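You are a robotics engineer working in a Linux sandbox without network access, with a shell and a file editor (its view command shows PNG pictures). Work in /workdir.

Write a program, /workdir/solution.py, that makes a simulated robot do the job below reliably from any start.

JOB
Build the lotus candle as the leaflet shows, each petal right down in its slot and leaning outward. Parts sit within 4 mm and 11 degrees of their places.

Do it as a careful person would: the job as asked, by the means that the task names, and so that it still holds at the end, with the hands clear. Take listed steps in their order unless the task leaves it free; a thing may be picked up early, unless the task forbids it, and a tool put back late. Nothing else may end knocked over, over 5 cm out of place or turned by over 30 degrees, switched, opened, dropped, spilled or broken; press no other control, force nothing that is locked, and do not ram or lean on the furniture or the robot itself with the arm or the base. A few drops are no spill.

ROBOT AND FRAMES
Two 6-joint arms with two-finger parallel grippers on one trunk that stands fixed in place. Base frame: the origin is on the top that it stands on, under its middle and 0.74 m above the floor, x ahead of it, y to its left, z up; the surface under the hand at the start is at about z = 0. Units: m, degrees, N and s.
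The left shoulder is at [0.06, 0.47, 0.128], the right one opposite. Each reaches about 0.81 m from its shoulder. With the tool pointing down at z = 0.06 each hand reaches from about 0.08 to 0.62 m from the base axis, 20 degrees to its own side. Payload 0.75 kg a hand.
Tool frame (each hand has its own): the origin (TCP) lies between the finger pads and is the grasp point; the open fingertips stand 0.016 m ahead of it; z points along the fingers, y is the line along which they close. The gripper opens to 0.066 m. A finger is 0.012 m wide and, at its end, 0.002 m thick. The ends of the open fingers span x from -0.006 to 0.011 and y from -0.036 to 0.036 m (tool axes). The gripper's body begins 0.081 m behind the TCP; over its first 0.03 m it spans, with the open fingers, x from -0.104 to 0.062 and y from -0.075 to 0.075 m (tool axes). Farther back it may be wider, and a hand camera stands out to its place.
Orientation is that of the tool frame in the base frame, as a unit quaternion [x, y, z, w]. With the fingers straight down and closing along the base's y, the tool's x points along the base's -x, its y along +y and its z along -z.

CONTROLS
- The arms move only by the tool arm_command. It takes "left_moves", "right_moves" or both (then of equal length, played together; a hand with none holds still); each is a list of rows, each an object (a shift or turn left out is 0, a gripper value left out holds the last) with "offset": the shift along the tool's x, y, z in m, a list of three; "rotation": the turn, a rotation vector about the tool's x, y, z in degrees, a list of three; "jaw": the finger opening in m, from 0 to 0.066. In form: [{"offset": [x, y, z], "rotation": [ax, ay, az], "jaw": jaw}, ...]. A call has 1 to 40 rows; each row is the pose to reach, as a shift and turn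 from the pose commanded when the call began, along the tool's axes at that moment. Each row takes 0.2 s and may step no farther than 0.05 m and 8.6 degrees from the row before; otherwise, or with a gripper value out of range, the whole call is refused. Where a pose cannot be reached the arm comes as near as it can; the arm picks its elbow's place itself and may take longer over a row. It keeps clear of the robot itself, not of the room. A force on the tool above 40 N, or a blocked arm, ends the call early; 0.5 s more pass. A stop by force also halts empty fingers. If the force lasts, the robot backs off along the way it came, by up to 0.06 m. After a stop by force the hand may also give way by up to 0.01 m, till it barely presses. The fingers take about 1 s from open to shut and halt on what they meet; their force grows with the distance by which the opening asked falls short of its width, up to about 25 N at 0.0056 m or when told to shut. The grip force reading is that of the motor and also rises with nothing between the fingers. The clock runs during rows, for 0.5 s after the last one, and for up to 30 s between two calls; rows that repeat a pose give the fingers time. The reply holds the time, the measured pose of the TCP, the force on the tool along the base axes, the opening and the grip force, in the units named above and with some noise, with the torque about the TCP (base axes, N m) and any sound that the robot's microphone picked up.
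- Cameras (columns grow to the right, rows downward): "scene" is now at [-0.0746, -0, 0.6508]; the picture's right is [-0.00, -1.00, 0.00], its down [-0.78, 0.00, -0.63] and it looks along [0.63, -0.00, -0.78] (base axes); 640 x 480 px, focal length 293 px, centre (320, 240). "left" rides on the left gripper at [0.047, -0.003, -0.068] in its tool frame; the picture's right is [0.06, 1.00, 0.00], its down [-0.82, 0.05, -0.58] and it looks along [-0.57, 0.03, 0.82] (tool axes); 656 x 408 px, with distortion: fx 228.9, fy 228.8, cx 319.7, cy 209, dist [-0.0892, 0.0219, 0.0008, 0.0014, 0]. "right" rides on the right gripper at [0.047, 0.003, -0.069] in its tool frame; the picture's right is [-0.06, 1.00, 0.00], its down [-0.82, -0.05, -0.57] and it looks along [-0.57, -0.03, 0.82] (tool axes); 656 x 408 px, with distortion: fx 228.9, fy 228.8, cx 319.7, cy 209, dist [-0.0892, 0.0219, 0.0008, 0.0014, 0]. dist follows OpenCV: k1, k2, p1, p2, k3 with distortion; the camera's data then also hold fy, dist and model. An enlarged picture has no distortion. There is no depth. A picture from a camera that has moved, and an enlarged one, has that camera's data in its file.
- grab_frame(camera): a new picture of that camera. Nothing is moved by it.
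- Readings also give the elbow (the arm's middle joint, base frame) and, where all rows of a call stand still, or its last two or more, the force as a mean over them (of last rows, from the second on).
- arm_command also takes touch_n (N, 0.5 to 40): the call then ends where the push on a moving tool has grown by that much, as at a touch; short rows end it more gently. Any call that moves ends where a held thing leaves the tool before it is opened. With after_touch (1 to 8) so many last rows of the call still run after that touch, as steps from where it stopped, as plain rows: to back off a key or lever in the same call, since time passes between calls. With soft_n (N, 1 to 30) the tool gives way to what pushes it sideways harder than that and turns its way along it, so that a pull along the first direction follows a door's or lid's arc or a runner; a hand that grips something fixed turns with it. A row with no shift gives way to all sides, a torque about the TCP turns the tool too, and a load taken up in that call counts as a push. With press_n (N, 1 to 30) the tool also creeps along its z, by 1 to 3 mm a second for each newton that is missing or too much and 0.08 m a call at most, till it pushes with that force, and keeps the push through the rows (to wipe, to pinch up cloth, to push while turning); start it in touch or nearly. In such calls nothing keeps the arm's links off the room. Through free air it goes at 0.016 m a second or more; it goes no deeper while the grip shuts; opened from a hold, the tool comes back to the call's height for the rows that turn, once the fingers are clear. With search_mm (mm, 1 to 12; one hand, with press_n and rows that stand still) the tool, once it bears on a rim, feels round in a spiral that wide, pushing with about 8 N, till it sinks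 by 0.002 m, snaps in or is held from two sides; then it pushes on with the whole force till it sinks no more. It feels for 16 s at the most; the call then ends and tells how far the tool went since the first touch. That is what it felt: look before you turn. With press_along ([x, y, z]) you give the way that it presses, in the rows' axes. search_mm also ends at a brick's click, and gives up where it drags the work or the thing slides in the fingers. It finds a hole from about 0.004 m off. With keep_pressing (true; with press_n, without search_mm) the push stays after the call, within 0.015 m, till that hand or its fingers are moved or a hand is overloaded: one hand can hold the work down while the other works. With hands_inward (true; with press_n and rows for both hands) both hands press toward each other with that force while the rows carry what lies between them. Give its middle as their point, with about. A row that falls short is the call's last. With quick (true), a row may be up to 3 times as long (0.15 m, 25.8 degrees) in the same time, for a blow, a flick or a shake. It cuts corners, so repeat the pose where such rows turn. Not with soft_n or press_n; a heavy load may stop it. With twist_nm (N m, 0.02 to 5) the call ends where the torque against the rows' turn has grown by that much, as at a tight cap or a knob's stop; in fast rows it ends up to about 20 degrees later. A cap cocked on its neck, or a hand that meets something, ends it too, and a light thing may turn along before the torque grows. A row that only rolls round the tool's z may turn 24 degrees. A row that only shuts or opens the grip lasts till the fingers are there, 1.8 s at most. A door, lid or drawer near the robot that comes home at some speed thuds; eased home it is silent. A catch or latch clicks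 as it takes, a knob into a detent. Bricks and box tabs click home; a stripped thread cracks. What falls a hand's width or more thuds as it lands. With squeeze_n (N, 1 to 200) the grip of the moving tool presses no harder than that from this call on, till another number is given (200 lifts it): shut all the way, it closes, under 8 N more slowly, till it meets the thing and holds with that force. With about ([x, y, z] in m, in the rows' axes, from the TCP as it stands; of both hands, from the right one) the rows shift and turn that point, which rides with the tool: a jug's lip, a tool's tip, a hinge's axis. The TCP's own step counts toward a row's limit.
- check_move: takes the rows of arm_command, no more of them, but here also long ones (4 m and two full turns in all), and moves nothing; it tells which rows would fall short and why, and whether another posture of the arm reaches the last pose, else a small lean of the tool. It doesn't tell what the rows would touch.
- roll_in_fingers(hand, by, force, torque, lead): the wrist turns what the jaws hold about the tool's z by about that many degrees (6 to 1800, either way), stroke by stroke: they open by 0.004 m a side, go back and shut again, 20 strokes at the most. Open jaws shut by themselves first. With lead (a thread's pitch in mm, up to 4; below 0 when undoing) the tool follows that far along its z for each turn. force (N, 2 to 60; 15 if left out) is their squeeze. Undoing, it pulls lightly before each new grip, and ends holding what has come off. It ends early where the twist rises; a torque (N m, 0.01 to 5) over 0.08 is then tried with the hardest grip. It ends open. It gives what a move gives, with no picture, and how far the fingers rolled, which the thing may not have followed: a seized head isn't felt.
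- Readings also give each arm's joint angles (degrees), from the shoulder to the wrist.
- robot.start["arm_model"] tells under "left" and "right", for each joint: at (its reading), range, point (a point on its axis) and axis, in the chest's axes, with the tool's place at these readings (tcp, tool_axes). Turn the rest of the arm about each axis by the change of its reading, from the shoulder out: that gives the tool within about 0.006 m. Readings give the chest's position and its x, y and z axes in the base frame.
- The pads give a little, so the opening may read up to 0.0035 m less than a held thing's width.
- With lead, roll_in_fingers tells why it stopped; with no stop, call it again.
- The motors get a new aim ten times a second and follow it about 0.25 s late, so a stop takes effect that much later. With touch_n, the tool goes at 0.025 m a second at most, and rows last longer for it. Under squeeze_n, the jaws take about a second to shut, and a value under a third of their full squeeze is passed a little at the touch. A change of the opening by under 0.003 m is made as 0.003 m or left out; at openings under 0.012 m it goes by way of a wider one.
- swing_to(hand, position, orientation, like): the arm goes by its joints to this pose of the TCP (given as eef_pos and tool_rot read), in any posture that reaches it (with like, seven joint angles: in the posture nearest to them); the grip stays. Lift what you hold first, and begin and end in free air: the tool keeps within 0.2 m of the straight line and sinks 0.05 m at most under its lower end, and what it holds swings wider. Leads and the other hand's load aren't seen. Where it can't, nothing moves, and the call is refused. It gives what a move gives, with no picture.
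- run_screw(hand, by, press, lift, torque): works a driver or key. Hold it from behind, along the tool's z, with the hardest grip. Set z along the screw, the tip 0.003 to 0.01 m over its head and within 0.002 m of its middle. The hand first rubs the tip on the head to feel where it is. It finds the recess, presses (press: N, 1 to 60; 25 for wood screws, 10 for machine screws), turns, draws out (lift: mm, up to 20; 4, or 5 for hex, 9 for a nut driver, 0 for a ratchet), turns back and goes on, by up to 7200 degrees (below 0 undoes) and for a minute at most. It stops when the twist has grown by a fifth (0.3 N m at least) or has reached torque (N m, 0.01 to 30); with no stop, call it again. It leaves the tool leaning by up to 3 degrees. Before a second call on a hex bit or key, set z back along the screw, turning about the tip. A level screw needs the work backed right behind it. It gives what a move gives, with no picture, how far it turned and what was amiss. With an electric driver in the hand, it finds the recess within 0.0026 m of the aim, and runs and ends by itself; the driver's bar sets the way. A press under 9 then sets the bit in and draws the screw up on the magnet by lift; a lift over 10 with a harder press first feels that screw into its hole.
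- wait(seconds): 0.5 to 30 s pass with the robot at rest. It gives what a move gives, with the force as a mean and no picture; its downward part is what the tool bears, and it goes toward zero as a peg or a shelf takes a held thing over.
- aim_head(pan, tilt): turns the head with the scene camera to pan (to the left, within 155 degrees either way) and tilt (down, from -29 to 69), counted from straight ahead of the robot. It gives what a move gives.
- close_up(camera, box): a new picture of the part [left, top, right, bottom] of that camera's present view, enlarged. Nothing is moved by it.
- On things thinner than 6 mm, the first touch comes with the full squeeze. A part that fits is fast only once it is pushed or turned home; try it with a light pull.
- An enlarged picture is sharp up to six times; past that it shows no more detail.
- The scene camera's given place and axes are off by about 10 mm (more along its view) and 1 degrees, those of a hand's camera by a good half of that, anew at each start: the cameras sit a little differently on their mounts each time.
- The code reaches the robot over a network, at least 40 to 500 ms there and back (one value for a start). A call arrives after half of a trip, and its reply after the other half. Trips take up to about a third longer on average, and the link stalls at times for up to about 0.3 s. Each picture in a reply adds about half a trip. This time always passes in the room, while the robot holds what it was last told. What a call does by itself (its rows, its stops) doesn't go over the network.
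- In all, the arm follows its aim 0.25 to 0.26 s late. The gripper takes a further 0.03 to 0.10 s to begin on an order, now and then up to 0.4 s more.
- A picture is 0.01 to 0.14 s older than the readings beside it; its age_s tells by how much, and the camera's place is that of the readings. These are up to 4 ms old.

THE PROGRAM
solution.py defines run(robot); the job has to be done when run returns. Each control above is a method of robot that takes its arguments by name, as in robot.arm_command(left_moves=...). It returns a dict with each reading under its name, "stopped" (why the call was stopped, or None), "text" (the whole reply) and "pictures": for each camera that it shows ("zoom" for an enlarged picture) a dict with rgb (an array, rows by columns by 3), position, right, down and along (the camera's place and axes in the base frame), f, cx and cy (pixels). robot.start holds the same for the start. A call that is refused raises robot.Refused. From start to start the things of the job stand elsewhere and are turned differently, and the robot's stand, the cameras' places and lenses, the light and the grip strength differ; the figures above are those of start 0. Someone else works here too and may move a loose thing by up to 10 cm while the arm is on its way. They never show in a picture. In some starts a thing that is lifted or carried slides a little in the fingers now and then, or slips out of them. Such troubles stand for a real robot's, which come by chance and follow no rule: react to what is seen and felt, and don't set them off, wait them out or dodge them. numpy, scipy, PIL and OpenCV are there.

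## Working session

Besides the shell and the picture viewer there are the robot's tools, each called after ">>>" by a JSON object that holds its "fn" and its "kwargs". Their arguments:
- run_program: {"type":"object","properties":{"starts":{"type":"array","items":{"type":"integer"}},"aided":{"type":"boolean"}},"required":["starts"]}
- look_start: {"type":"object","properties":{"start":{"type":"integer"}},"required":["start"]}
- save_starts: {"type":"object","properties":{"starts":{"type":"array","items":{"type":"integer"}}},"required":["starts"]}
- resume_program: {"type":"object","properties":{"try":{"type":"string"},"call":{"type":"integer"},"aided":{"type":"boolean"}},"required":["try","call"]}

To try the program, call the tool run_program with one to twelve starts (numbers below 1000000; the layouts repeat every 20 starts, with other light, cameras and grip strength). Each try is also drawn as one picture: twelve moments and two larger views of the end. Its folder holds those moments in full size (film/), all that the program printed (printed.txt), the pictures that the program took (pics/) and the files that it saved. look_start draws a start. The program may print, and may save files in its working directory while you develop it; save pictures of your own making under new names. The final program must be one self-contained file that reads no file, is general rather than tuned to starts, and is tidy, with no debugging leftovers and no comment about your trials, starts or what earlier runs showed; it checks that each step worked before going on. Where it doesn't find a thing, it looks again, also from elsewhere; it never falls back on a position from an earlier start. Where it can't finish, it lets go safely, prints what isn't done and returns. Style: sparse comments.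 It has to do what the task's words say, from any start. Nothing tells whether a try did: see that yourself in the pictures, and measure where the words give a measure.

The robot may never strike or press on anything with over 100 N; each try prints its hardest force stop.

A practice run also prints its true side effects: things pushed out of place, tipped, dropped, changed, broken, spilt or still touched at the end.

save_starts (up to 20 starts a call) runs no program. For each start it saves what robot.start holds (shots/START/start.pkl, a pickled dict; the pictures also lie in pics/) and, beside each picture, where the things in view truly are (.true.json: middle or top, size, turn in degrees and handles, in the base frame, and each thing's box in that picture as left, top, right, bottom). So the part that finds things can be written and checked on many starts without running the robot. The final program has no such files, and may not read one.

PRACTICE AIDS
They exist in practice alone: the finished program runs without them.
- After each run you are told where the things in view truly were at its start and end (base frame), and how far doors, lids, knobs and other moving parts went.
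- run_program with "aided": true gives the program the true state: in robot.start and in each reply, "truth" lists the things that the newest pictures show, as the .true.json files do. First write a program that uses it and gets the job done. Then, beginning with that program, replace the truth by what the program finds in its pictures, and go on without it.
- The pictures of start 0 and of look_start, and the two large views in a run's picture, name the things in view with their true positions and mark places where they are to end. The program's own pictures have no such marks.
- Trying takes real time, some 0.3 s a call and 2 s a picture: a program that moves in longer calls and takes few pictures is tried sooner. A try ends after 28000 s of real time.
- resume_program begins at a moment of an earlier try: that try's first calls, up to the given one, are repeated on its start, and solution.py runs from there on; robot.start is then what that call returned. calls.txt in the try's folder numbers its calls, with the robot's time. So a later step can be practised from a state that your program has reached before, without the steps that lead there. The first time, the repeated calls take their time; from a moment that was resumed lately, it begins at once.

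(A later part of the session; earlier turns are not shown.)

```bash
cd /workdir && cat src/job.py
```

```text
# ---------------------------------------------------------------- the job

STEPS = [[("blue", i) for i in (0, 2, 4, 6)], [("blue", i) for i in (1, 3, 5, 7)],
         [("pink", i) for i in (1, 3, 5)], [("pink", i) for i in (0, 2, 4)],
         [("white", i) for i in range(4)], [("wax", 0)]]
CLOSE = [4, 3, 2, 1, 0.6, 0.4]


class Job:
    def __init__(self, robot):
        self.link = Link(robot)
        self.arms = [Arm(self.link, side) for side in ("left", "right")]
        self.room = Room([arm.kin.shoulder * [1, 1, 0] for arm in self.arms])
        self.eyes = Eyes(self.link, self.room)
        self.held = None
        self.busy = None
        self.surveyed = None
        self.followed = False
        self.searches = 0

    # ---- moving about

    def router(self, arm, share=1.0):
        held = self.held if self.held and self.held.arm is arm else None
        points = [HAND_POINTS, finger_points(arm.opening), finger_points(arm.opening if held else JAW_OPEN - 0.012)]
        if held:
            points.append(apply(inv(held.grip.pose), held.part.shape.cloud))
        margin = 32 * MM if self.room.clutter else 15 * MM
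        return Router(arm, self.room.heights(held and held.part), np.vstack(points), share * margin)

    def travel(self, arm, goal, jaw=None, descend=True):
        """Crosses over to above the goal and, unless told not to, goes down to it."""
        if self.busy not in (None, arm):
            self.park()
        self.busy = arm
        way = next(filter(None, (self.router(arm, share).way(goal) for share in (1.0, 0.6, 0.2))), None)
        if way is None:
            raise Trouble(f"no free way for the {arm.side} arm")
        arm.follow((way[:1], 0.7), *[([q], 1.0) for q in way[1:]], *[([goal], 0.6)] * descend, jaw=jaw)

    def park(self):
        if self.busy:
            self.travel(self.busy, PARK)
            self.busy.swing(PARK)
            self.busy = None

    def reach(self, arm, tool):
        q = arm.solve(tool, 0.3 * DEG)
        if q is None:
            raise Trouble(f"out of the {arm.side} arm's reach")
        return q

    # ---- getting ready

    def calibrate(self):
        """Learns how the arms and cameras truly sit; tells whether the base stayed put meanwhile."""
        room, eyes = self.room, self.eyes
        scene, seen = eyes.sight_base()
        eyes.anchor(scene, seen, levelled(seen))
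        room.leaflet = find_leaflet(scene, room.base)
        calibration, before = Calibration(self.arms, room.base), room.base
        for arm in self.arms:
            options = self.router(arm, 1.1).viewpoints(room.base[:3, 3] + [0, 0, 0.04], (0.165, 0.2, 0.24), 55 * DEG)
            postures = most_different([q for q, _ in options], 14)
            for q in sorted(postures[:8], key=lambda q: q[5]) + postures[8:]:
                if calibration.count(arm) < 8 and self.router(arm, 0.6).way(q):
                    self.travel(arm, q)
                    self.sight_for(calibration, arm)
            self.park()
        scene, seen = eyes.sight_base()
        seen = max((seen @ rz(angle) for angle in (0, math.pi)), key=lambda T: T[:2, 0] @ before[:2, 0])
        stayed = norm(seen[:2, 3] - before[:2, 3]) < 2.5 * MM and abs(wrap(heading(seen) - heading(before))) < DEG
        if not stayed or min(map(calibration.count, self.arms)) < 5 or np.median(calibration.misfits()) > 4:
            return False
        eyes.anchor(scene, seen, calibration.base)
        room.leaflet = find_leaflet(scene, room.base)
        return True

    def sight_for(self, calibration, arm):
        known, model = calibration.count(arm), self.eyes.model
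        view = self.eyes.hand(arm, calibration.base[:3, 3] + [0, 0, 0.03], 0.125 if known < 3 else 0.1)
        if not known:
            view.cast = rough_cast(view.rgb)
        fit = fit_base(model, view, calibration.base, *(((-8, -4, 0, 4, 8), 35) if known < 3 else ((-2, 0, 2), 12)))
        if fit.score > 0.5:
            arm.cast = (arm.cast * known + model.colour_cast(view, fit.pose)) / (known + 1)
            calibration.add(arm, view, fit)

    # ---- looking at loose parts

    def outlooks(self, point, distances, without):
        """An arm that can look at the point, and its postures with a free line of sight."""
        heights = self.room.heights(without)
        for arm in sorted(self.arms, key=lambda arm: norm(point - arm.kin.shoulder) - 0.15 * (arm is self.busy)):
            for far in distances:
                options = self.router(arm).viewpoints(point, [far], 48 * DEG)
                free = [(q, ray) for q, ray in options
                        if heights.clearance(point - np.outer(np.linspace(0.02, far, 40), ray)) > 0]
                if len(free) > 3:
                    return arm, free
        return None, []

    def examine(self, part):
        """Finds from two sides how a loose part lies."""
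        room, point = self.room, part.middle
        arm, options = self.outlooks(point, (0.15, 0.19, 0.24, 0.3), part)
        missed = self.eyes.missed(part)
        options = options[missed % 3::3] if missed and len(options) > 8 else options
        views, rays = [], []
        for _ in range(2 if options else 0):
            def awkward(option):
                apart = min([math.acos(min(1.0, option[1] @ ray)) for ray in rays], default=0.0)
                wanted = abs(apart - 45 * DEG) if rays else abs(math.acos(-option[1][2]) - (15 + 10 * missed) * DEG)
                return wanted + 0.12 * np.abs(option[0] - arm.q).max()

            q, ray = min(options, key=awkward)
            self.travel(arm, q, jaw=JAW_OPEN)
            views.append(self.eyes.hand(arm, point, 0.06))
            rays.append(ray)
        room.parts.remove(part)
        found = views and self.eyes.identify(views, part.shape, point)
        if not found:
            self.eyes.phantoms.append(part)
            raise Trouble(f"no {NAMES[part.shape.kind]} where one was seen")
        found.failures = part.failures
        self.eyes.adopt(found)

    def search(self, shape):
        """Looks over the table with the hands for parts that the head camera does not see."""
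        room, centre = self.room, self.room.base[:3, 3] + [0, 0, 0.05]
        grid = [np.array([x, y, 0.03]) for x in (0.12, 0.3, 0.48) for y in (-0.5, -0.3, -0.1, 0.1, 0.3, 0.5)]
        edges = [] if room.leaflet is None else apply(room.leaflet, [[0.06, 0.25, 0.02], [0.06, -0.25, 0.02]])
        for point in [centre, *edges, *sorted(grid, key=lambda p: (p[1] < 0, norm(p - centre)))]:
            arm, options = self.outlooks(point, (0.22, 0.28), None)
            if options:
                q, _ = min(options, key=lambda option: option[1][2] + 0.03 * np.abs(option[0] - arm.q).max())
                self.travel(arm, q, jaw=JAW_OPEN)
                found = Finder(self.eyes.hand(arm, point, 0.15), shape, room, room.parts).parts()
                fresh = [part for part, score in found if score > 0.4 and all(
                    norm(part.middle - other.middle) > 0.02 for other in room.parts if other.shape is shape)]
                if fresh:
                    room.parts.append(fresh[0])
                    return True
        return False

    # ---- picking up

    def fetch(self, hop):
        arm, part, grip, room = hop.arm, hop.part, hop.grip, self.room
        part.pose = hop.source
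        tool = part.pose @ grip.pose
        postures = [self.reach(arm, T) for T in (tool @ shift(z=-STANDOFF), tool)]
        if min(leeway(arm, q, grip.opening) for q in postures) < DOUBT:
            self.travel(arm, postures[0], jaw=grip.opening, descend=False)
            if arm.would_fall_short(postures):
                room.vain.append(tool)
                return
        part.failures += 1
        self.travel(arm, postures[0], jaw=grip.opening)
        fit = self.last_look(arm, part)
        if fit.score < max(0.75 - 0.05 * part.failures, 0.5):
            part.racked = part.examined = False
            print(f"The {NAMES[part.shape.kind]} is not as expected; looking again.")
            return
        slip = apply(fit.pose, part.shape.middle) - part.middle
        if norm(slip[:2]) > (6 if part.racked else 3.5) * MM or gap(part.pose, fit.pose)[1] > 8 * DEG:
            part.pose, part.examined = room.settled(part, fit.pose), True
            return
        planned, tool = tool, fit.pose @ grip.pose
        try:
            self.grasp(hop, fit.pose, tool)
        except Trouble:
            room.vain.append(planned)
            part.racked = part.examined = False
            raise
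        if part.racked:
            self.unrack()
        else:
            aside = room.out_from_under(apply(fit.pose, part.shape.cloud))
            if aside.any():
                arm.glide(moved(arm.pose, aside + [0, 0, 3 * MM]), 0.15)
            arm.glide(moved(arm.pose, [0, 0, 22 * MM]), 0.2)
            self.see_held()

    def unrack(self):
        """Draws the gripped petal upright out of its rack, which a canted tab would take along."""
        arm, part, start = self.held.arm, self.held.part, self.held.arm.pose
        tab = self.held.source @ shift(z=6 * MM)
        upright = shift(*tab[:3, 3]) @ rz(heading(tab)) @ inv(tab) @ start
        loosened = arm.line(moved(upright, [0, 0, MM]))
        part.racked = False
        arm.follow((loosened, 0.15), (arm.line(moved(upright, [0, 0, 23 * MM]), loosened[-1]), 0.2))
        if foot_hidden(part.shape, self.see_held(), part.pose):
            arm.glide(start, 0.15)
            part.pose = self.held.source
            self.let_go()
            raise Trouble(f"the {NAMES[part.shape.kind]} sticks in its rack")

    def last_look(self, arm, part):
        prior = Prior(part.pose, [5, 5, 2], [1.5, 1.5, 6], shift(*part.middle))
        return self.eyes.fit_part(self.eyes.hand(arm, part.middle, 0.042), part, prior, [6, 5] + CLOSE, part.racked)

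    def grasp(self, hop, source, tool):
        arm, part = hop.arm, hop.part
        near = arm.line(tool @ shift(z=-22 * MM))
        arm.follow((near, 0.4), (arm.line(tool, near[-1]), 0.2))
        arm.settle(tool, (1.5 if part.racked else 0.8) * MM)
        if gap(arm.pose, tool)[0] < 5 * MM:
            self.held = Hop(hop.cost, arm, part, source, hop.grip.at(inv(source) @ arm.pose), hop.goal)
            arm.set_jaw(0.0, squeeze_n=200)
            if -7 * MM < arm.opening - hop.grip.width < 3 * MM:
                return
            self.held = None
            arm.set_jaw(hop.grip.opening)
        arm.glide(arm.pose @ shift(z=-STANDOFF), 0.3)
        raise Trouble(f"the grip missed the {NAMES[part.shape.kind]}")

    def see_held(self, wide=True, sunk=False):
        """Finds how the part lies in the fingers, and returns the view."""
        arm, part, grip = self.held.arm, self.held.part, self.held.grip
        if arm.opening < 5 * MM:
            raise Trouble(f"the {NAMES[part.shape.kind]} has left the fingers")
        part.pose = arm.pose @ inv(grip.pose)
        view = self.eyes.hand(arm, apply(part.pose, part.shape.middle * 0.45), 0.046, holding=grip.width > 20 * MM)
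        pivot = arm.pose @ shift(*apply(inv(grip.pose), grip.contacts.mean(0)))
        best = None
        for angle in (0, 18, -18, 36, -36, 60, -60, 90, -90):
            guess = pivot @ ry(angle * DEG) @ inv(pivot) @ part.pose
            wide = wide or best is not None
            prior = Prior(guess, 3, [6, 14 if wide else 5, 6], pivot)
            fit = self.eyes.fit_part(view, part, prior, [6] * wide + CLOSE, sunk)
            best = fit if best is None or fit.score > best.score + 0.05 else best
            if best.score > 0.58:
                break
        if best.score > 0.4:
            part.pose = best.pose
            self.held.grip = grip.at(inv(best.pose) @ arm.pose)
        return view

    def push(self, part, arm, tool, offset):
        """Pushes a part that no grip fits into the open."""
        self.room.vain.append(tool)
        postures = [self.reach(arm, T) for T in (tool @ shift(z=-STANDOFF), tool, moved(tool, offset))]
        self.travel(arm, postures[0], jaw=FORK, descend=False)
        if arm.would_fall_short(postures):
            return
        self.travel(arm, postures[0])
        fit = self.last_look(arm, part)
        if fit.score > 0.55:
            tool = moved(tool, apply(fit.pose, part.shape.middle) - part.middle)
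        part.examined, self.surveyed = False, None
        arm.glide(tool, 0.2)
        arm.settle(tool, MM)
        arm.glide(moved(tool, offset), 0.12, learn=False)
        arm.glide(moved(tool, offset - 6 * MM * unit(offset)), 0.2)
        arm.glide(moved(arm.pose, [0, 0, STANDOFF]), 0.3)

    def make_room(self, part):
        """Frees a part that no grip fits, by pushing it or taking a neighbour away; tells whether it could."""
        planner = Planner(self.room, self.arms, lenient=True)
        part.failures += 1
        push = planner.push(part)
        if push and part.failures % 4:
            self.push(part, *push)
            return True
        others = [other for other in self.room.parts if other is not part and not other.slot]
        for other in sorted(others, key=lambda other: norm(other.middle - part.middle)):
            if norm(other.middle - part.middle) < 0.11:
                hop = planner.detour(other, self.room.free_slots(other.shape.kind)[:1])
                if hop:
                    self.fetch(hop)
                    return True
        return bool(push)

    # ---- putting down

    def deliver(self, slots):
        arm, part, grip = self.held.arm, self.held.part, self.held.grip
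        planner = Planner(self.room, self.arms, lenient=True)
        slots = [slot for slot in slots if slot[0] == part.shape.kind]
        wanted = [self.held.goal] if self.held.goal in slots else slots
        options = [(*planner.seating(arm, grip, slot, part), slot) for slot in slots]
        cost, turned, slot = min(options, key=lambda option: option[0] + DETOUR * (option[2] not in wanted),
                                 default=(NEVER, None, None))
        if cost < NEVER and (slot in wanted or self.held.goal is None) and self.held.tries < 2:
            return self.seat(slot, turned)
        planners = Planner(self.room, self.arms), planner
        for planner in planners if cost == NEVER and self.held.tries < 2 else ():
            stance = planner.upending(arm, part.shape, grip, slots, part)[1]
            if stance is not None:
                return self.upend(stance)
        for planner in planners:
            pose = planner.laying(arm, part, grip, wanted or self.room.free_slots(part.shape.kind)[:1])[1]
            if pose is not None:
                return self.lay(pose)
        if cost < NEVER:
            return self.seat(slot, turned)
        self.set_down()

    def seat(self, slot, turned):
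        arm, part, room = self.held.arm, self.held.part, self.room
        depth = part.shape.depth

        def tool_at(height, base, nudge=0.0):
            return room.seat(slot, base) @ shift(0, nudge, depth + height) @ turned @ self.held.grip.pose

        self.travel(arm, self.reach(arm, tool_at(HOVER, room.base)), descend=False)
        planned = self.held.grip
        self.see_held()
        if gap(planned.pose, self.held.grip.pose)[1] > 6 * DEG or gap(planned.pose, self.held.grip.pose)[0] > 5 * MM:
            return
        followed, self.followed = self.followed, False
        if not self.eyes.base_in_place(arm) and not followed:
            return self.follow_base()
        self.held.tries += 1
        hover = self.reach(arm, tool_at(HOVER, room.base))
        arm.follow(([hover], 0.5), (arm.line(tool_at(5 * MM, room.base), hover), 0.25))
        for nudge in (0, 0, 0.9 * MM, -0.9 * MM):
            base = self.line_up(partial(tool_at, nudge=nudge))
            arm.glide(tool_at(-depth - 1.5 * MM, base, nudge), 0.08, learn=False)
            self.see_held(wide=False, sunk=True)
            if room.sits(part.pose, room.seat(slot, base), 1.5 * MM):
                break
            arm.glide(moved(arm.pose, [0, 0, max(room.seat(slot, base)[2, 3] + depth + 6 * MM - part.pose[2, 3], MM)]), 0.15)
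        else:
            arm.glide(moved(arm.pose, [0, 0, HOVER - 6 * MM]), 0.2)
            self.held.goal = None
            raise Trouble(f"the {NAMES[slot[0]]} does not go into its slot")
        self.let_go()
        part.examined = True
        prior = Prior(part.pose, 2, 4)
        fit = self.eyes.fit_part(self.eyes.hand(arm, part.middle, 0.042), part, prior, CLOSE[1:], sunk=True)
        part.pose = room.base @ inv(base) @ fit.pose
        if fit.score > 0.4 and room.sits(part.pose, room.seat(slot), 2 * MM):
            part.slot, part.failures = slot, 0
            print(f"The {NAMES[slot[0]]} is seated ({len(room.seated)} of {sum(NEEDED.values())}).")
        else:
            part.examined = False

    def line_up(self, tool_at):
        """Brings the part's foot right over the slot; returns the base as the hand sees it."""
        arm, part, base = self.held.arm, self.held.part, self.room.base
        for _ in range(4):
            fit = self.eyes.fit_slots(self.see_held(wide=False))
            if fit.count > 15 and fit.score < 0.25:
                raise Trouble("the slot is not in sight")
            if fit.count > 15 and fit.score > 0.4:
                base = fit.pose
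            goal = tool_at(3 * MM, base)
            miss = apply(goal @ inv(self.held.grip.pose), np.zeros(3)) - part.pose[:3, 3]
            if norm(miss[:2]) < 0.55 * MM and gap(goal, arm.pose)[1] < 2 * DEG:
                break
            arm.glide(goal, 0.2)
            arm.settle(goal, 0.5 * MM, (1, 1, 0.2))
            if norm(miss[:2]) < 2 * MM and norm((arm.pose - goal)[:2, 3]) < 0.5 * MM:
                break
        return base

    def follow_base(self):
        print("The base is not where it was; looking for it.")
        arm = self.held.arm
        aside = shift(0.27, 0.8 * arm.kin.shoulder[1], 0.17) @ DOWN
        self.travel(arm, self.reach(arm, aside))
        self.eyes.track_base(self.eyes.scene())
        self.followed = True

    def let_go(self):
        arm, opening = self.held.arm, self.held.grip.opening
        self.held = None
        arm.set_jaw(opening)
        back = arm.pose @ shift(z=-STANDOFF)
        arm.glide(back if arm.allows(arm.kin.inverse(back, arm.q), 0.0) else arm.pose @ shift(z=-STANDOFF / 2), 0.3)

    def lay(self, pose):
        arm, part, planned = self.held.arm, self.held.part, self.held.grip
        self.travel(arm, self.reach(arm, moved(pose, [0, 0, STANDOFF]) @ planned.pose))
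        self.see_held()
        if gap(planned.pose, self.held.grip.pose)[1] > 6 * DEG:
            return
        tool = pose @ planned.pose
        lowest = apply(tool @ inv(self.held.grip.pose), part.shape.corners)[..., 2].min()
        arm.glide(moved(tool, [0, 0, max(0.0, 0.3 * MM - lowest)]), 0.2)
        self.let_go()
        rested = part.shape.resting(rz(math.atan2(-pose[0, 1], pose[1, 1])) @ ry(part.shape.settles(pose)))
        part.pose = moved(rested, apply(pose, part.shape.middle) * [1, 1, 0])
        part.examined = gap(part.pose, pose)[1] < 20 * DEG

    def upend(self, stance):
        """Presses the petal's foot on the table and turns the loosened fingers upright about it."""
        arm, planned = self.held.arm, self.held.grip
        self.travel(arm, self.reach(arm, moved(stance, [0, 0, STANDOFF]) @ planned.pose))
        self.see_held()
        grip, pressed = self.held.grip, moved(stance, [0, 0, -5 * MM])
        self.held.tries += 1
        if gap(planned.pose, grip.pose)[1] > 6 * DEG:
            return
        arm.glide(moved(stance, [0, 0, 2 * MM]) @ grip.pose, 0.2)
        arm.set_jaw(0.0, squeeze_n=5)
        path = arm.line(pressed @ grip.pose)
        down = len(path)
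        for pitch in np.linspace(grip.pitch, BEST_PITCH * DEG, 10)[1:]:
            path += arm.line(pressed @ grip.pitched(pitch).pose, path[-1])
        self.held.grip = grip.pitched(BEST_PITCH * DEG)
        arm.follow((path[:down], 0.1), (path[down:], 0.4), learn=False)
        arm.set_jaw(0.0, squeeze_n=200)
        arm.glide(moved(arm.pose, [0, 0, 25 * MM]), 0.2)
        self.see_held()
        if self.held.grip.sees_foot:
            self.held.tries = 0

    def set_down(self):
        """Lowers whatever is held onto a free spot, as it hangs."""
        arm, part, grip = self.held.arm, self.held.part, self.held.grip
        planner = Planner(self.room, self.arms, lenient=True)
        points = np.vstack([apply(inv(grip.pose), part.shape.cloud), finger_points(grip.opening)])
        for spot, yaw in itertools.product(planner.free_spots(part), range(0, 360, 30)):
            tool = shift(*spot) @ rz(yaw * DEG) @ DOWN
            tool = moved(tool, [0, 0, MM - apply(tool, points)[:, 2].min()])
            if planner.strain(arm, tool, grip, STANDOFF, part) < NEVER:
                self.travel(arm, self.reach(arm, moved(tool, [0, 0, STANDOFF])))
                arm.glide(tool, 0.2)
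                self.let_go()
                part.pose, part.examined = moved(part.shape.resting(ry(part.shape.rest)), spot), False
                return
        raise Trouble("no free spot on the table")

    # ---- the whole

    def open_slots(self):
        """The free slots of the present step, and those of later steps with the same kind of part."""
        steps = [free for step in STEPS for free in [[slot for slot in step if slot not in self.room.seated]] if free]
        slots = steps[0] if steps else []
        return slots, [slot for step in steps[1:] for slot in step if slot[0] == slots[0][0]]

    def advance(self):
        """Takes the next step; tells whether anything is left to try."""
        slots, later = self.open_slots()
        kind = slots[0][0] if slots else "done"
        if self.held:
            self.deliver(slots)
            return True
        if self.surveyed != kind:
            self.park()
            self.eyes.survey()
            self.surveyed = kind
            return True
        if not slots:
            return False
        parts = [part for part in self.room.parts if part.shape.kind == kind and not part.slot]
        unsure = [part for part in parts if not (part.racked or part.examined)]
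        if unsure:
            self.examine(min(unsure, key=lambda part: norm(part.middle - (self.busy or self.arms[0]).pose[:3, 3])))
            return True
        hop = Planner(self.room, self.arms).next_hop(slots, later)
        if hop is None or hop.cost > AIMLESS:
            hops = [hop, Planner(self.room, self.arms, lenient=True).next_hop(slots, later)]
            hop = min(filter(None, hops), key=lambda hop: hop.cost, default=None)
        if hop:
            self.fetch(hop)
            return True
        self.searches += 1
        if self.searches > 14:
            return False
        return any(self.make_room(part) for part in parts) or self.search(SHAPES[kind])

    def recover(self):
        """Backs off upward after a stop and makes sure of what the hand holds."""
        arm = self.busy
        if arm:
            router = self.router(arm)
            height = min(apply(arm.pose, router.points)[:, 2].min() + 0.04, CRUISE)
            arm.follow(([router.lifted(arm.q, height)], 0.3), learn=False)
            arm.swing(arm.q)
        if self.held and self.held.arm.opening < 5 * MM:
            self.room.parts.remove(self.held.part)
            self.held = None

    def build(self):
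        for arm in self.arms:
            arm.swing(PARK)
        if not any(self.calibrate() for _ in range(3)):
            raise Trouble("the arms could not be calibrated")
        troubles, shaken = 0, False
        for _ in range(200):
            try:
                if shaken:
                    self.recover()
                    shaken = False
                if not self.advance():
                    return
            except (Trouble, self.link.robot.Refused) as trouble:
                print(f"Trouble: {trouble}")
                troubles, shaken, self.surveyed = troubles + 1, True, None
                if troubles > 15:
                    raise

    def finish(self):
        if self.held:
            self.set_down()
        self.park()


def run(robot):
    job = Job(robot)
    for stage in (job.build, job.finish):
        try:
            stage()
        except (Trouble, robot.Refused) as trouble:
            print(f"Giving up: {trouble}")
    missing = [f"{NAMES[kind]} {index + 1}" for step in STEPS for kind, index in step if (kind, index) not in job.room.seated]
    print("Not seated: " + ", ".join(missing) if missing else "The lotus candle is built.")
```

```bash
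cd /workdir && cat src/plan.py
```

```text
# ---------------------------------------------------------------- planning

DOWN = ry(math.pi)
STANDOFF, HOVER = 40 * MM, 30 * MM
WIDE, NARROW, FORK = 13 * MM, 6 * MM, 13 * MM
BEST_PITCH = -10
DETOUR, AIMLESS = 4.0, 12.0
DOUBT = 30 * MM


class Grip:
    """The tool's pose in a part's frame, with the two points that the pads touch."""

    def __init__(self, pose, contacts, cost, slack=WIDE):
        self.pose, self.contacts, self.cost = pose, contacts, cost
        self.width = norm(contacts[0] - contacts[1])
        self.opening = self.width + slack

    def at(self, pose, slack=WIDE):
        return Grip(pose, self.contacts, self.cost, slack)

    @property
    def pitch(self):
        return math.atan2(-self.pose[0, 2], -self.pose[2, 2])

    @property
    def sees_foot(self):
        """Whether the camera looks at the part's inner side, as it must for seating."""
        return self.pose[0, 0] < 0 and -56 * DEG < self.pitch < 16 * DEG and self.pose[2, 3] > 25 * MM

    @property
    def can_pivot(self):
        """Whether turning the fingers about their contacts gives a grip that sees the foot."""
        return self.width > 20 * MM and self.pose[1, 1] > 0.96 and abs(self.pitch) < 85 * DEG

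    def pitched(self, pitch):
        """This grip with the fingers turned about their contacts to that pitch."""
        pivot = shift(*apply(inv(self.pose), self.contacts.mean(0)))
        return self.at(self.pose @ pivot @ ry(pitch - self.pitch) @ inv(pivot))

    def spare(self):
        """How far the contacts lie inside the pads' edges."""
        x, _, z = apply(inv(self.pose), self.contacts).T
        return float(np.minimum(FINGERTIP - z, pad_half_width(z) - np.abs(x - PAD_MIDDLE)).min())


def pad_half_width(z):
    return 6 * MM + 0.27 * (FINGERTIP - z)


def skews_of(shape):
    """Turns of the closing line: about the tab, across it, in the blade's plane and out of it."""
    skews = [np.zeros(3)]
    if shape.kind in RINGS:
        lying = ry(shape.rest)
        for axis, angles in [([0, 0, 1], (10, 20)), ([1, 0, 0], (11, 22)), (lying[2, :3], (8, 16, 23)), (lying[0, :3], (16,))]:
            skews += [np.array(axis) * side * angle * DEG for angle in angles for side in (1, -1)]
    return skews


def grips_of(shape):
    grips = []
    for rank, (site, half, depth) in enumerate(shape.sites):
        contacts = site + np.outer([1, -1], [0, half, 0])
        for pitch, skew, flip in itertools.product(range(-180, 180, 10), skews_of(shape), (0, math.pi)):
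            pose = to_pose(np.r_[site, skew]) @ ry(pitch * DEG) @ DOWN @ rz(flip) @ shift(-PAD_MIDDLE, 0, -depth)
            grip = Grip(pose, contacts, (norm(skew) / (14 * DEG)) ** 2 + rank)
            x, y, z = apply(inv(grip.pose), shape.cloud).T
            between = (z < FINGERTIP) & (np.abs(x - PAD_MIDDLE) < pad_half_width(z))
            if np.abs(y[between]).max() < half + 1.2 * MM and z.min() > -60 * MM and grip.spare() > 2 * MM:
                grips.append(grip)
    return sorted(grips, key=lambda grip: grip.cost)


GRIPS = {kind: grips_of(shape) for kind, shape in SHAPES.items()}
SEATING_GRIPS = {kind: [grip for grip in grips if grip.sees_foot] for kind, grips in GRIPS.items()}


def leans(angles):
    """Upright, and tipped by each of these angles (degrees) to eight sides."""
    return [np.eye(4)] + [rz(i * 45 * DEG) @ rx(angle * DEG) @ rz(-i * 45 * DEG) for angle in angles for i in range(8)]


def arm_points(arm, q):
    """Points along the underside of the forearm."""
    frames = arm.kin.frames(q)
    line = np.linspace(frames[2][:3, 3], frames[4][:3, 3], 12)
    return (line[:, None] + circle(6) * 30 * MM - [0, 0, 30 * MM]).reshape(-1, 3)


def folds_onto_itself(arm, q):
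    if q[4] < 90 * DEG:
        return False
    frames = arm.kin.frames(q)
    x, y, z = apply(inv(frames[4] @ ry(-q[4])) @ frames[-1], HAND_POINTS[HAND_POINTS[:, 2] > -0.145]).T
    return bool(np.any((x < 0) & (np.hypot(y, z) < 40 * MM)))


def leeway(arm, q, opening=JAW_OPEN):
    """The hand's room toward the foot of its own arm; with less than DOUBT the robot may hold it back."""
    points = apply(arm.kin.forward(q - arm.offset), np.vstack([HAND_POINTS, finger_points(opening)]))
    return np.linalg.norm(points - arm.kin.shoulder + [0, 0, 0.1], axis=1).min() - 97 * MM


class Hop:
    """One arm takes a part from the pose source by that grip, for a slot or for the table."""

    def __init__(self, cost, arm, part, source, grip, slot=None):
        self.cost, self.arm, self.part, self.source, self.grip, self.slot = cost, arm, part, source, grip, slot
        self.goal = slot
        self.tries = 0


class Planner:
    """Chooses grips and places in the room as it is now. A lenient one keeps smaller margins."""

    def __init__(self, room, arms, lenient=False):
        self.room, self.arms = room, arms
        self.margin = (1.2 if lenient else 4) * DEG
        self.body_gap = (0 if lenient else 4) * MM
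        self.grow = (0 if lenient else 2) * MM
        self.floor = room.floor(self.grow)
        self.known = {}

    def remember(self, key, compute):
            self.known[key] = compute()

    def maps(self, without):
        """The heights without that part: as they are, and with room to spare."""
        def compute():
            heights = self.room.heights(without, self.grow)
            return heights, heights.grown(4 * MM)

        return self.remember(("maps", without), compute)

    def strain(self, arm, tool, grip, rise, without):
        """The cost of having the hand there and of leaving along its axis or straight up."""
        q = arm.solve(tool, self.margin)
        if q is None or folds_onto_itself(arm, q):
            return NEVER
        exits = [tool @ shift(z=-STANDOFF), moved(tool, [0, 0, rise])]
        postures = [q] + [arm.kin.inverse(T, q) for T in exits]
        if not all(arm.allows(p, self.margin) for p in postures):
            return NEVER
        room = min(leeway(arm, p, grip.opening) for p in postures[:2])
        if room < 4 * MM or any(far < 7 * MM and turned < 14 * DEG for far, turned in (gap(tool, T) for T in self.room.vain)):
            return NEVER
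        poses = [tool, tool @ shift(z=-STANDOFF / 2), exits[0]]
        tips = np.vstack([finger_points(grip.opening), finger_points(grip.width)])
        fingers = np.vstack([apply(T, tips) for T in poses])
        body = np.vstack([apply(T, HAND_POINTS) for T in poses] + [arm_points(arm, q)]) - [0, 0, self.body_gap + MM]
        tight, roomy = self.maps(without)
        if tight.clearance(fingers) < 0 or tight.clearance(body) < 0:
            return NEVER
        crowded = 0.7 * (roomy.clearance(fingers) < 0) + 0.7 * (roomy.clearance(body - [0, 0, 4 * MM]) < 0)
        stretched = max(0.0, 1 - (min(p[2] for p in postures) - 25 * DEG) / (25 * DEG))
        cramped = 4 * max(0.0, 1 - room / DOUBT) + 0.5 * max(0.0, 1 - arm.kin.margin(q - arm.offset) / (15 * DEG))
        return crowded + stretched + cramped

    def over_floor(self, tool, grip):
        """How far the tool must rise for its fingertips to clear what the part lies on."""
        tips = np.vstack([both_sides(FINGER[0], opening) for opening in (grip.width, grip.opening)]).reshape(-1, 3)
        return max(0.0, 0.7 * MM - self.floor.clearance(apply(tool, tips)))

    def pick(self, arm, part, grip, without):
        def compute():
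            best = None
            for slack, turned in itertools.product((WIDE, NARROW), part.shape.turns):
                source = part.pose @ turned
                tool = source @ grip.pose
                if tool[2, 2] > -0.45 or (best and slack == NARROW):
                    continue
                tool = moved(tool, [0, 0, self.over_floor(tool, grip.at(tool, slack))])
                fitted = grip.at(inv(source) @ tool, slack)
                spare = fitted.spare()
                if spare > (-0.6 if part.shape.needs_upending else 1.5) * MM:
                    cost = grip.cost * (1 if part.racked else 1.5) + max(0.0, 1 - spare / (4 * MM), 3 - spare / (0.6 * MM))
                    cost += self.strain(arm, tool, fitted, 25 * MM, without) + 1.5 * (slack == NARROW)
                    if cost < (best.cost if best else NEVER):
                        best = Hop(cost, arm, part, source, fitted)
            return best

        return self.remember(("pick", arm, part, grip), compute)

    def seating(self, arm, grip, slot, without=None):
        """The cost of seating a part held like that, and the best of its seats."""
        def compute():
            shape, seat = SHAPES[slot[0]], self.room.seat(slot)
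            options = [(self.strain(arm, seat @ turned @ grip.pose, grip, HOVER + shape.depth, without), turned)
                       for turned in shape.turns]
            cost, turned = min(options, key=lambda option: option[0])
            return cost + ((grip.pitch / DEG - BEST_PITCH) / 32) ** 2, turned

        return self.remember(("seat", arm, grip, slot), compute) if grip.sees_foot else (NEVER, None)

    def direct(self, part, slot, without):
        """The best hop that takes the part straight to the slot, or None."""
        best = None
        for grip, arm in itertools.product(SEATING_GRIPS[slot[0]], self.arms):
            limit = best.cost if best else NEVER
            if grip.cost < limit and grip.cost + self.seating(arm, grip, slot)[0] < limit:
                hop = self.pick(arm, part, grip, without)
                cost = hop.cost + self.seating(arm, grip, slot)[0] if hop else NEVER
                if cost < limit:
                    best = Hop(cost, arm, part, hop.source, hop.grip, slot)
        return best

    def openness(self, without):
        """How far each spot of the table is from whatever stands on it."""
        bare = (self.maps(without)[0].grid == 0).astype(np.uint8)
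        return Heights(cv2.distanceTransform(bare, cv2.DIST_L2, 3) * MM)

    def from_shoulders(self, points):
        return np.min([np.linalg.norm((points - shoulder)[..., :2], axis=-1) for shoulder in self.room.shoulders], 0)

    def free_spots(self, without):
        def compute():
            grid = np.array(list(itertools.product(np.arange(0.08, 0.5, 0.01), np.arange(-0.5, 0.5, 0.01), [0])))
            free = self.openness(without).at(grid) * (self.from_shoulders(grid) > 0.24)
            order = np.argsort(0.25 * np.abs(grid[:, 1]) - np.minimum(free, 0.09))
            spots = []
            for point in grid[order][free[order] > 48 * MM]:
                if len(spots) < 12 and all(norm(point - other) > 55 * MM for other in spots):
                    spots.append(point)
            return spots

        return self.remember(("spots", without), compute)

    def lyings(self, shape, pitch, without):
        """Free places on the table, each with such a part as it would lie there."""
        def compute():
            places = [shift(*spot) @ rz(yaw * DEG) for spot in self.free_spots(without) for yaw in range(0, 360, 30)]
            return [(place, Part(shape, place @ shape.resting(ry(pitch)))) for place in places]

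        return self.remember(("lyings", shape, pitch, without), compute)

    def onward(self, lying, slots, without):
        if lying.shape.needs_upending:
            hop = self.upend(lying, slots, without)
            return DETOUR + hop.cost / 2 if hop else AIMLESS + DETOUR
        hops = [self.direct(lying, slot, without) for slot in slots]
        return min([hop.cost for hop in hops if hop], default=AIMLESS + 5 * abs(lying.pose[1, 3]))

    def rests(self, part, pitch, slots):
        """Free places, each with the cost of going on from there to one of the slots; best first."""
        def compute():
            found = [(self.onward(lying, slots, part), place) for place, lying in self.lyings(part.shape, pitch, part)]
            return sorted(found, key=lambda option: option[0])

        return self.remember(("rests", part, pitch, tuple(slots)), compute)

    def releases(self, shape, grip):
        """Poses over the origin in which a part held like that is let go, with their costs."""
        low, high = shape.upright
        pitches = [(lean, shape.rest + lean * DEG) for lean in (-15, 15, -30, 30, 50, 65, 80)]
        pitches = [(lean, pitch) for lean, pitch in pitches if low + 15 * DEG < pitch < high - 10 * DEG]
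        for lean, pitch in [(0, shape.rest)] + pitches + [(0, shape.flat[1])] * shape.needs_upending:
            pose = shape.resting(ry(pitch))
            tool = pose @ grip.pose
            tips = np.vstack([finger_points(opening) for opening in (grip.width, grip.opening)])
            drop = max(0.5 * MM, MM - apply(tool, tips)[:, 2].min(), 7 * MM - apply(tool, HAND_POINTS)[:, 2].min())
            if drop < 9 * MM and tool[2, 2] < -0.4:
                yield abs(lean) / 25 + drop / (5 * MM), moved(pose, [0, 0, drop])

    def laying(self, arm, part, grip, slots, limit=NEVER):
        """The cost of laying the part down and going on from there, and the pose to let it go in."""
        best = limit, None
        for cost, pose in sorted(self.releases(part.shape, grip), key=lambda option: option[0])[:2]:
            for onward, place in self.rests(part, part.shape.settles(pose), slots):
                if cost + onward >= best[0]:
                    break
                total = cost + onward + self.strain(arm, place @ pose @ grip.pose, grip, STANDOFF, part)
                if total < best[0]:
                    best = total, place @ pose
        return best if best[1] is not None else (NEVER, None)

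    def detour(self, part, slots):
        """The best hop that lays the part where it can be taken anew, or None."""
        options = []
        for grip, arm in itertools.product(GRIPS[part.shape.kind], self.arms):
            hop = self.pick(arm, part, grip, part)
            if hop:
                options += [(hop.cost + min(cost for cost, _ in ways), hop)
                            for ways in [list(self.releases(part.shape, hop.grip))] if ways]
        best = self.upend(part, slots, part)
        for _, hop in sorted(options, key=lambda option: option[0])[:24]:
            limit = best.cost if best else NEVER
            cost = hop.cost + self.laying(hop.arm, part, hop.grip, slots, limit - hop.cost)[0]
            if cost < limit:
                best = Hop(cost, hop.arm, part, hop.source, hop.grip)
        return best

    def upending(self, arm, shape, grip, slots, without):
        """The cost of standing a petal on its foot, turning the fingers about it and seating it; and that stance."""
        best = NEVER, None
        if not (shape.needs_upending and grip.can_pivot):
            return best
        turning = [grip.pitched(pitch) for pitch in np.linspace(grip.pitch, BEST_PITCH * DEG, 4)]
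        onward = min([self.seating(arm, turning[-1], slot, without)[0] for slot in slots], default=NEVER)
        plumb = -math.atan2(shape.middle[0], shape.middle[2])
        for lean, spot, yaw in itertools.product((0, 8, 16), self.free_spots(without), range(0, 360, 30)):
            cost = onward + lean / 5 + abs(grip.pitch) / (60 * DEG)
            stance = moved(shape.resting(rz(yaw * DEG) @ ry(plumb - math.copysign(lean * DEG, grip.pitch))), spot)
            for step in turning:
                if cost < best[0]:
                    cost += self.strain(arm, stance @ step.pose, step, STANDOFF, without) / 2
            if cost < best[0]:
                postures = [arm.solve(stance @ step.pose, 0.0) for step in turning]
                if np.abs(np.diff(postures, axis=0)).max() < 50 * DEG:
                    best = cost, stance
        return best

    def upend(self, part, slots, without):
        """The best hop that takes the petal for upending, or None."""
        hops = []
        for grip, arm in itertools.product(GRIPS[part.shape.kind] if part.shape.needs_upending else [], self.arms):
            hop = self.pick(arm, part, grip, without) if grip.cost == 0 and grip.can_pivot else None
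            if hop:
                cost = self.remember(("upend", arm, grip, tuple(slots)),
                                     lambda: self.upending(arm, part.shape, hop.grip, slots, without)[0])
                hops += [Hop(hop.cost / 2 + cost, arm, part, hop.source, hop.grip)] * int(cost < NEVER)
        return min(hops, key=lambda hop: hop.cost, default=None)

    def slides(self, part):
        """The best level shift in each direction that the part is free to slide in; most open end first."""
        heights, openness = self.maps(part)[0], self.openness(part)
        points = apply(part.pose, part.shape.cloud)
        snagged = np.sum(points[:, 2] + 2 * MM < heights.at(points))
        found = []
        for way in circle(24):
            ends = []
            for far in np.arange(0.005, 0.16, 0.005):
                end = part.middle + way * far
                if np.sum(points[:, 2] + 2 * MM < heights.at(points + way * far)) > snagged + 3 or not on_table(end, 0.06):
                    break
                reach = self.from_shoulders(end)
                gain = min(openness.at(end), 0.05) + min(reach, 0.22) - max(reach - 0.45, 0) - 0.1 * far
                if far > 0.02:
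                    ends.append((gain, way * far))
            found += sorted(ends, key=lambda option: -option[0])[:1]
        return [offset for _, offset in sorted(found, key=lambda option: -option[0])]

    def push(self, part):
        """An arm, the tool pose with its fingertips behind the part, and the shift that pushes the part clear."""
        points = apply(part.pose, part.shape.cloud) - part.middle * [1, 1, 0]
        fork = Grip(np.eye(4), np.zeros((2, 3)), 0.0, FORK)
        tips = both_sides(FINGER[0], FORK).reshape(-1, 3)
        arms = [arm for arm in self.arms if norm(part.middle - arm.kin.shoulder) < 0.68]
        for offset in self.slides(part):
            way = unit(offset)
            lane = points[np.abs(np.cross(points, way)[:, 2]) < FORK]
            options = []
            for arm, lean, yaw in itertools.product(arms, leans((20, 40)), range(0, 360, 30)):
                tool = lean @ rz(yaw * DEG) @ DOWN @ shift(-PAD_MIDDLE, 0, -FINGERTIP)
                back = (lane @ way).min() - (apply(tool, tips) @ way).max() - 7 * MM
                tool = moved(tool, part.middle * [1, 1, 0] + way * back)
                tool = moved(tool, [0, 0, 2 * MM - self.floor.clearance(apply(tool, tips))])
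                if apply(tool, tips)[:, 2].min() < lane[:, 2].max() - 1.5 * MM:
                    cost = self.strain(arm, tool, fork, STANDOFF, None) + tilt(lean) + abs(tool[:3, 1] @ way)
                    if cost < NEVER:
                        options.append((cost, arm, tool))
            best = None
            for cost, arm, tool in sorted(options, key=lambda option: option[0])[:16]:
                steps = np.arange(0.01, norm(offset) + 0.012, 0.01)
                free = list(itertools.takewhile(
                    lambda far: self.strain(arm, moved(tool, way * far), fork, STANDOFF, part) < NEVER, steps))
                if len(free) > 2 and (best is None or free[-1] > norm(best[2]) + 0.025):
                    best = arm, tool, way * free[-1]
            if best:
                return best
        return None

    def next_hop(self, slots, later):
        """Shares the parts out among these slots and the later ones, and returns the easiest hop for these."""
        parts = [part for part in self.room.parts if part.shape.kind == slots[0][0] and not part.slot]
        if not parts:
            return None
        hops = [[self.direct(part, slot, part) for slot in slots + later] for part in parts]
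        costs = np.array([[hop.cost if hop else NEVER for hop in row] for row in hops])
        for j in np.flatnonzero(costs.max(0) > DETOUR):
            samples = self.lyings(parts[0].shape, parts[0].shape.rest, None)[:48]
            relayed = min([self.onward(lying, [(slots + later)[j]], None) for _, lying in samples], default=AIMLESS)
            costs[:, j] = np.minimum(costs[:, j], DETOUR + relayed)
        costs += [[part.failures] for part in parts]
        costs[:, len(slots):] = 0.8 * costs[:, len(slots):] + 10
        for _, i, j in sorted((costs[i, j], i, j) for i, j in zip(*linear_sum_assignment(costs)) if j < len(slots)):
            hop = hops[i][j]
            if hop is None or hop.cost > DETOUR:
                other = self.detour(parts[i], [slots[j]])
                hop = other if other and (hop is None or other.cost + DETOUR / 2 < hop.cost) else hop
            if hop:
                hop.goal = slots[j]
                return hop
        direct = [hop for row in hops for hop in row[:len(slots)] if hop]
        others = direct or filter(None, (self.detour(part, slots) for part in parts))
        return min(others, key=lambda hop: hop.cost, default=None)
```

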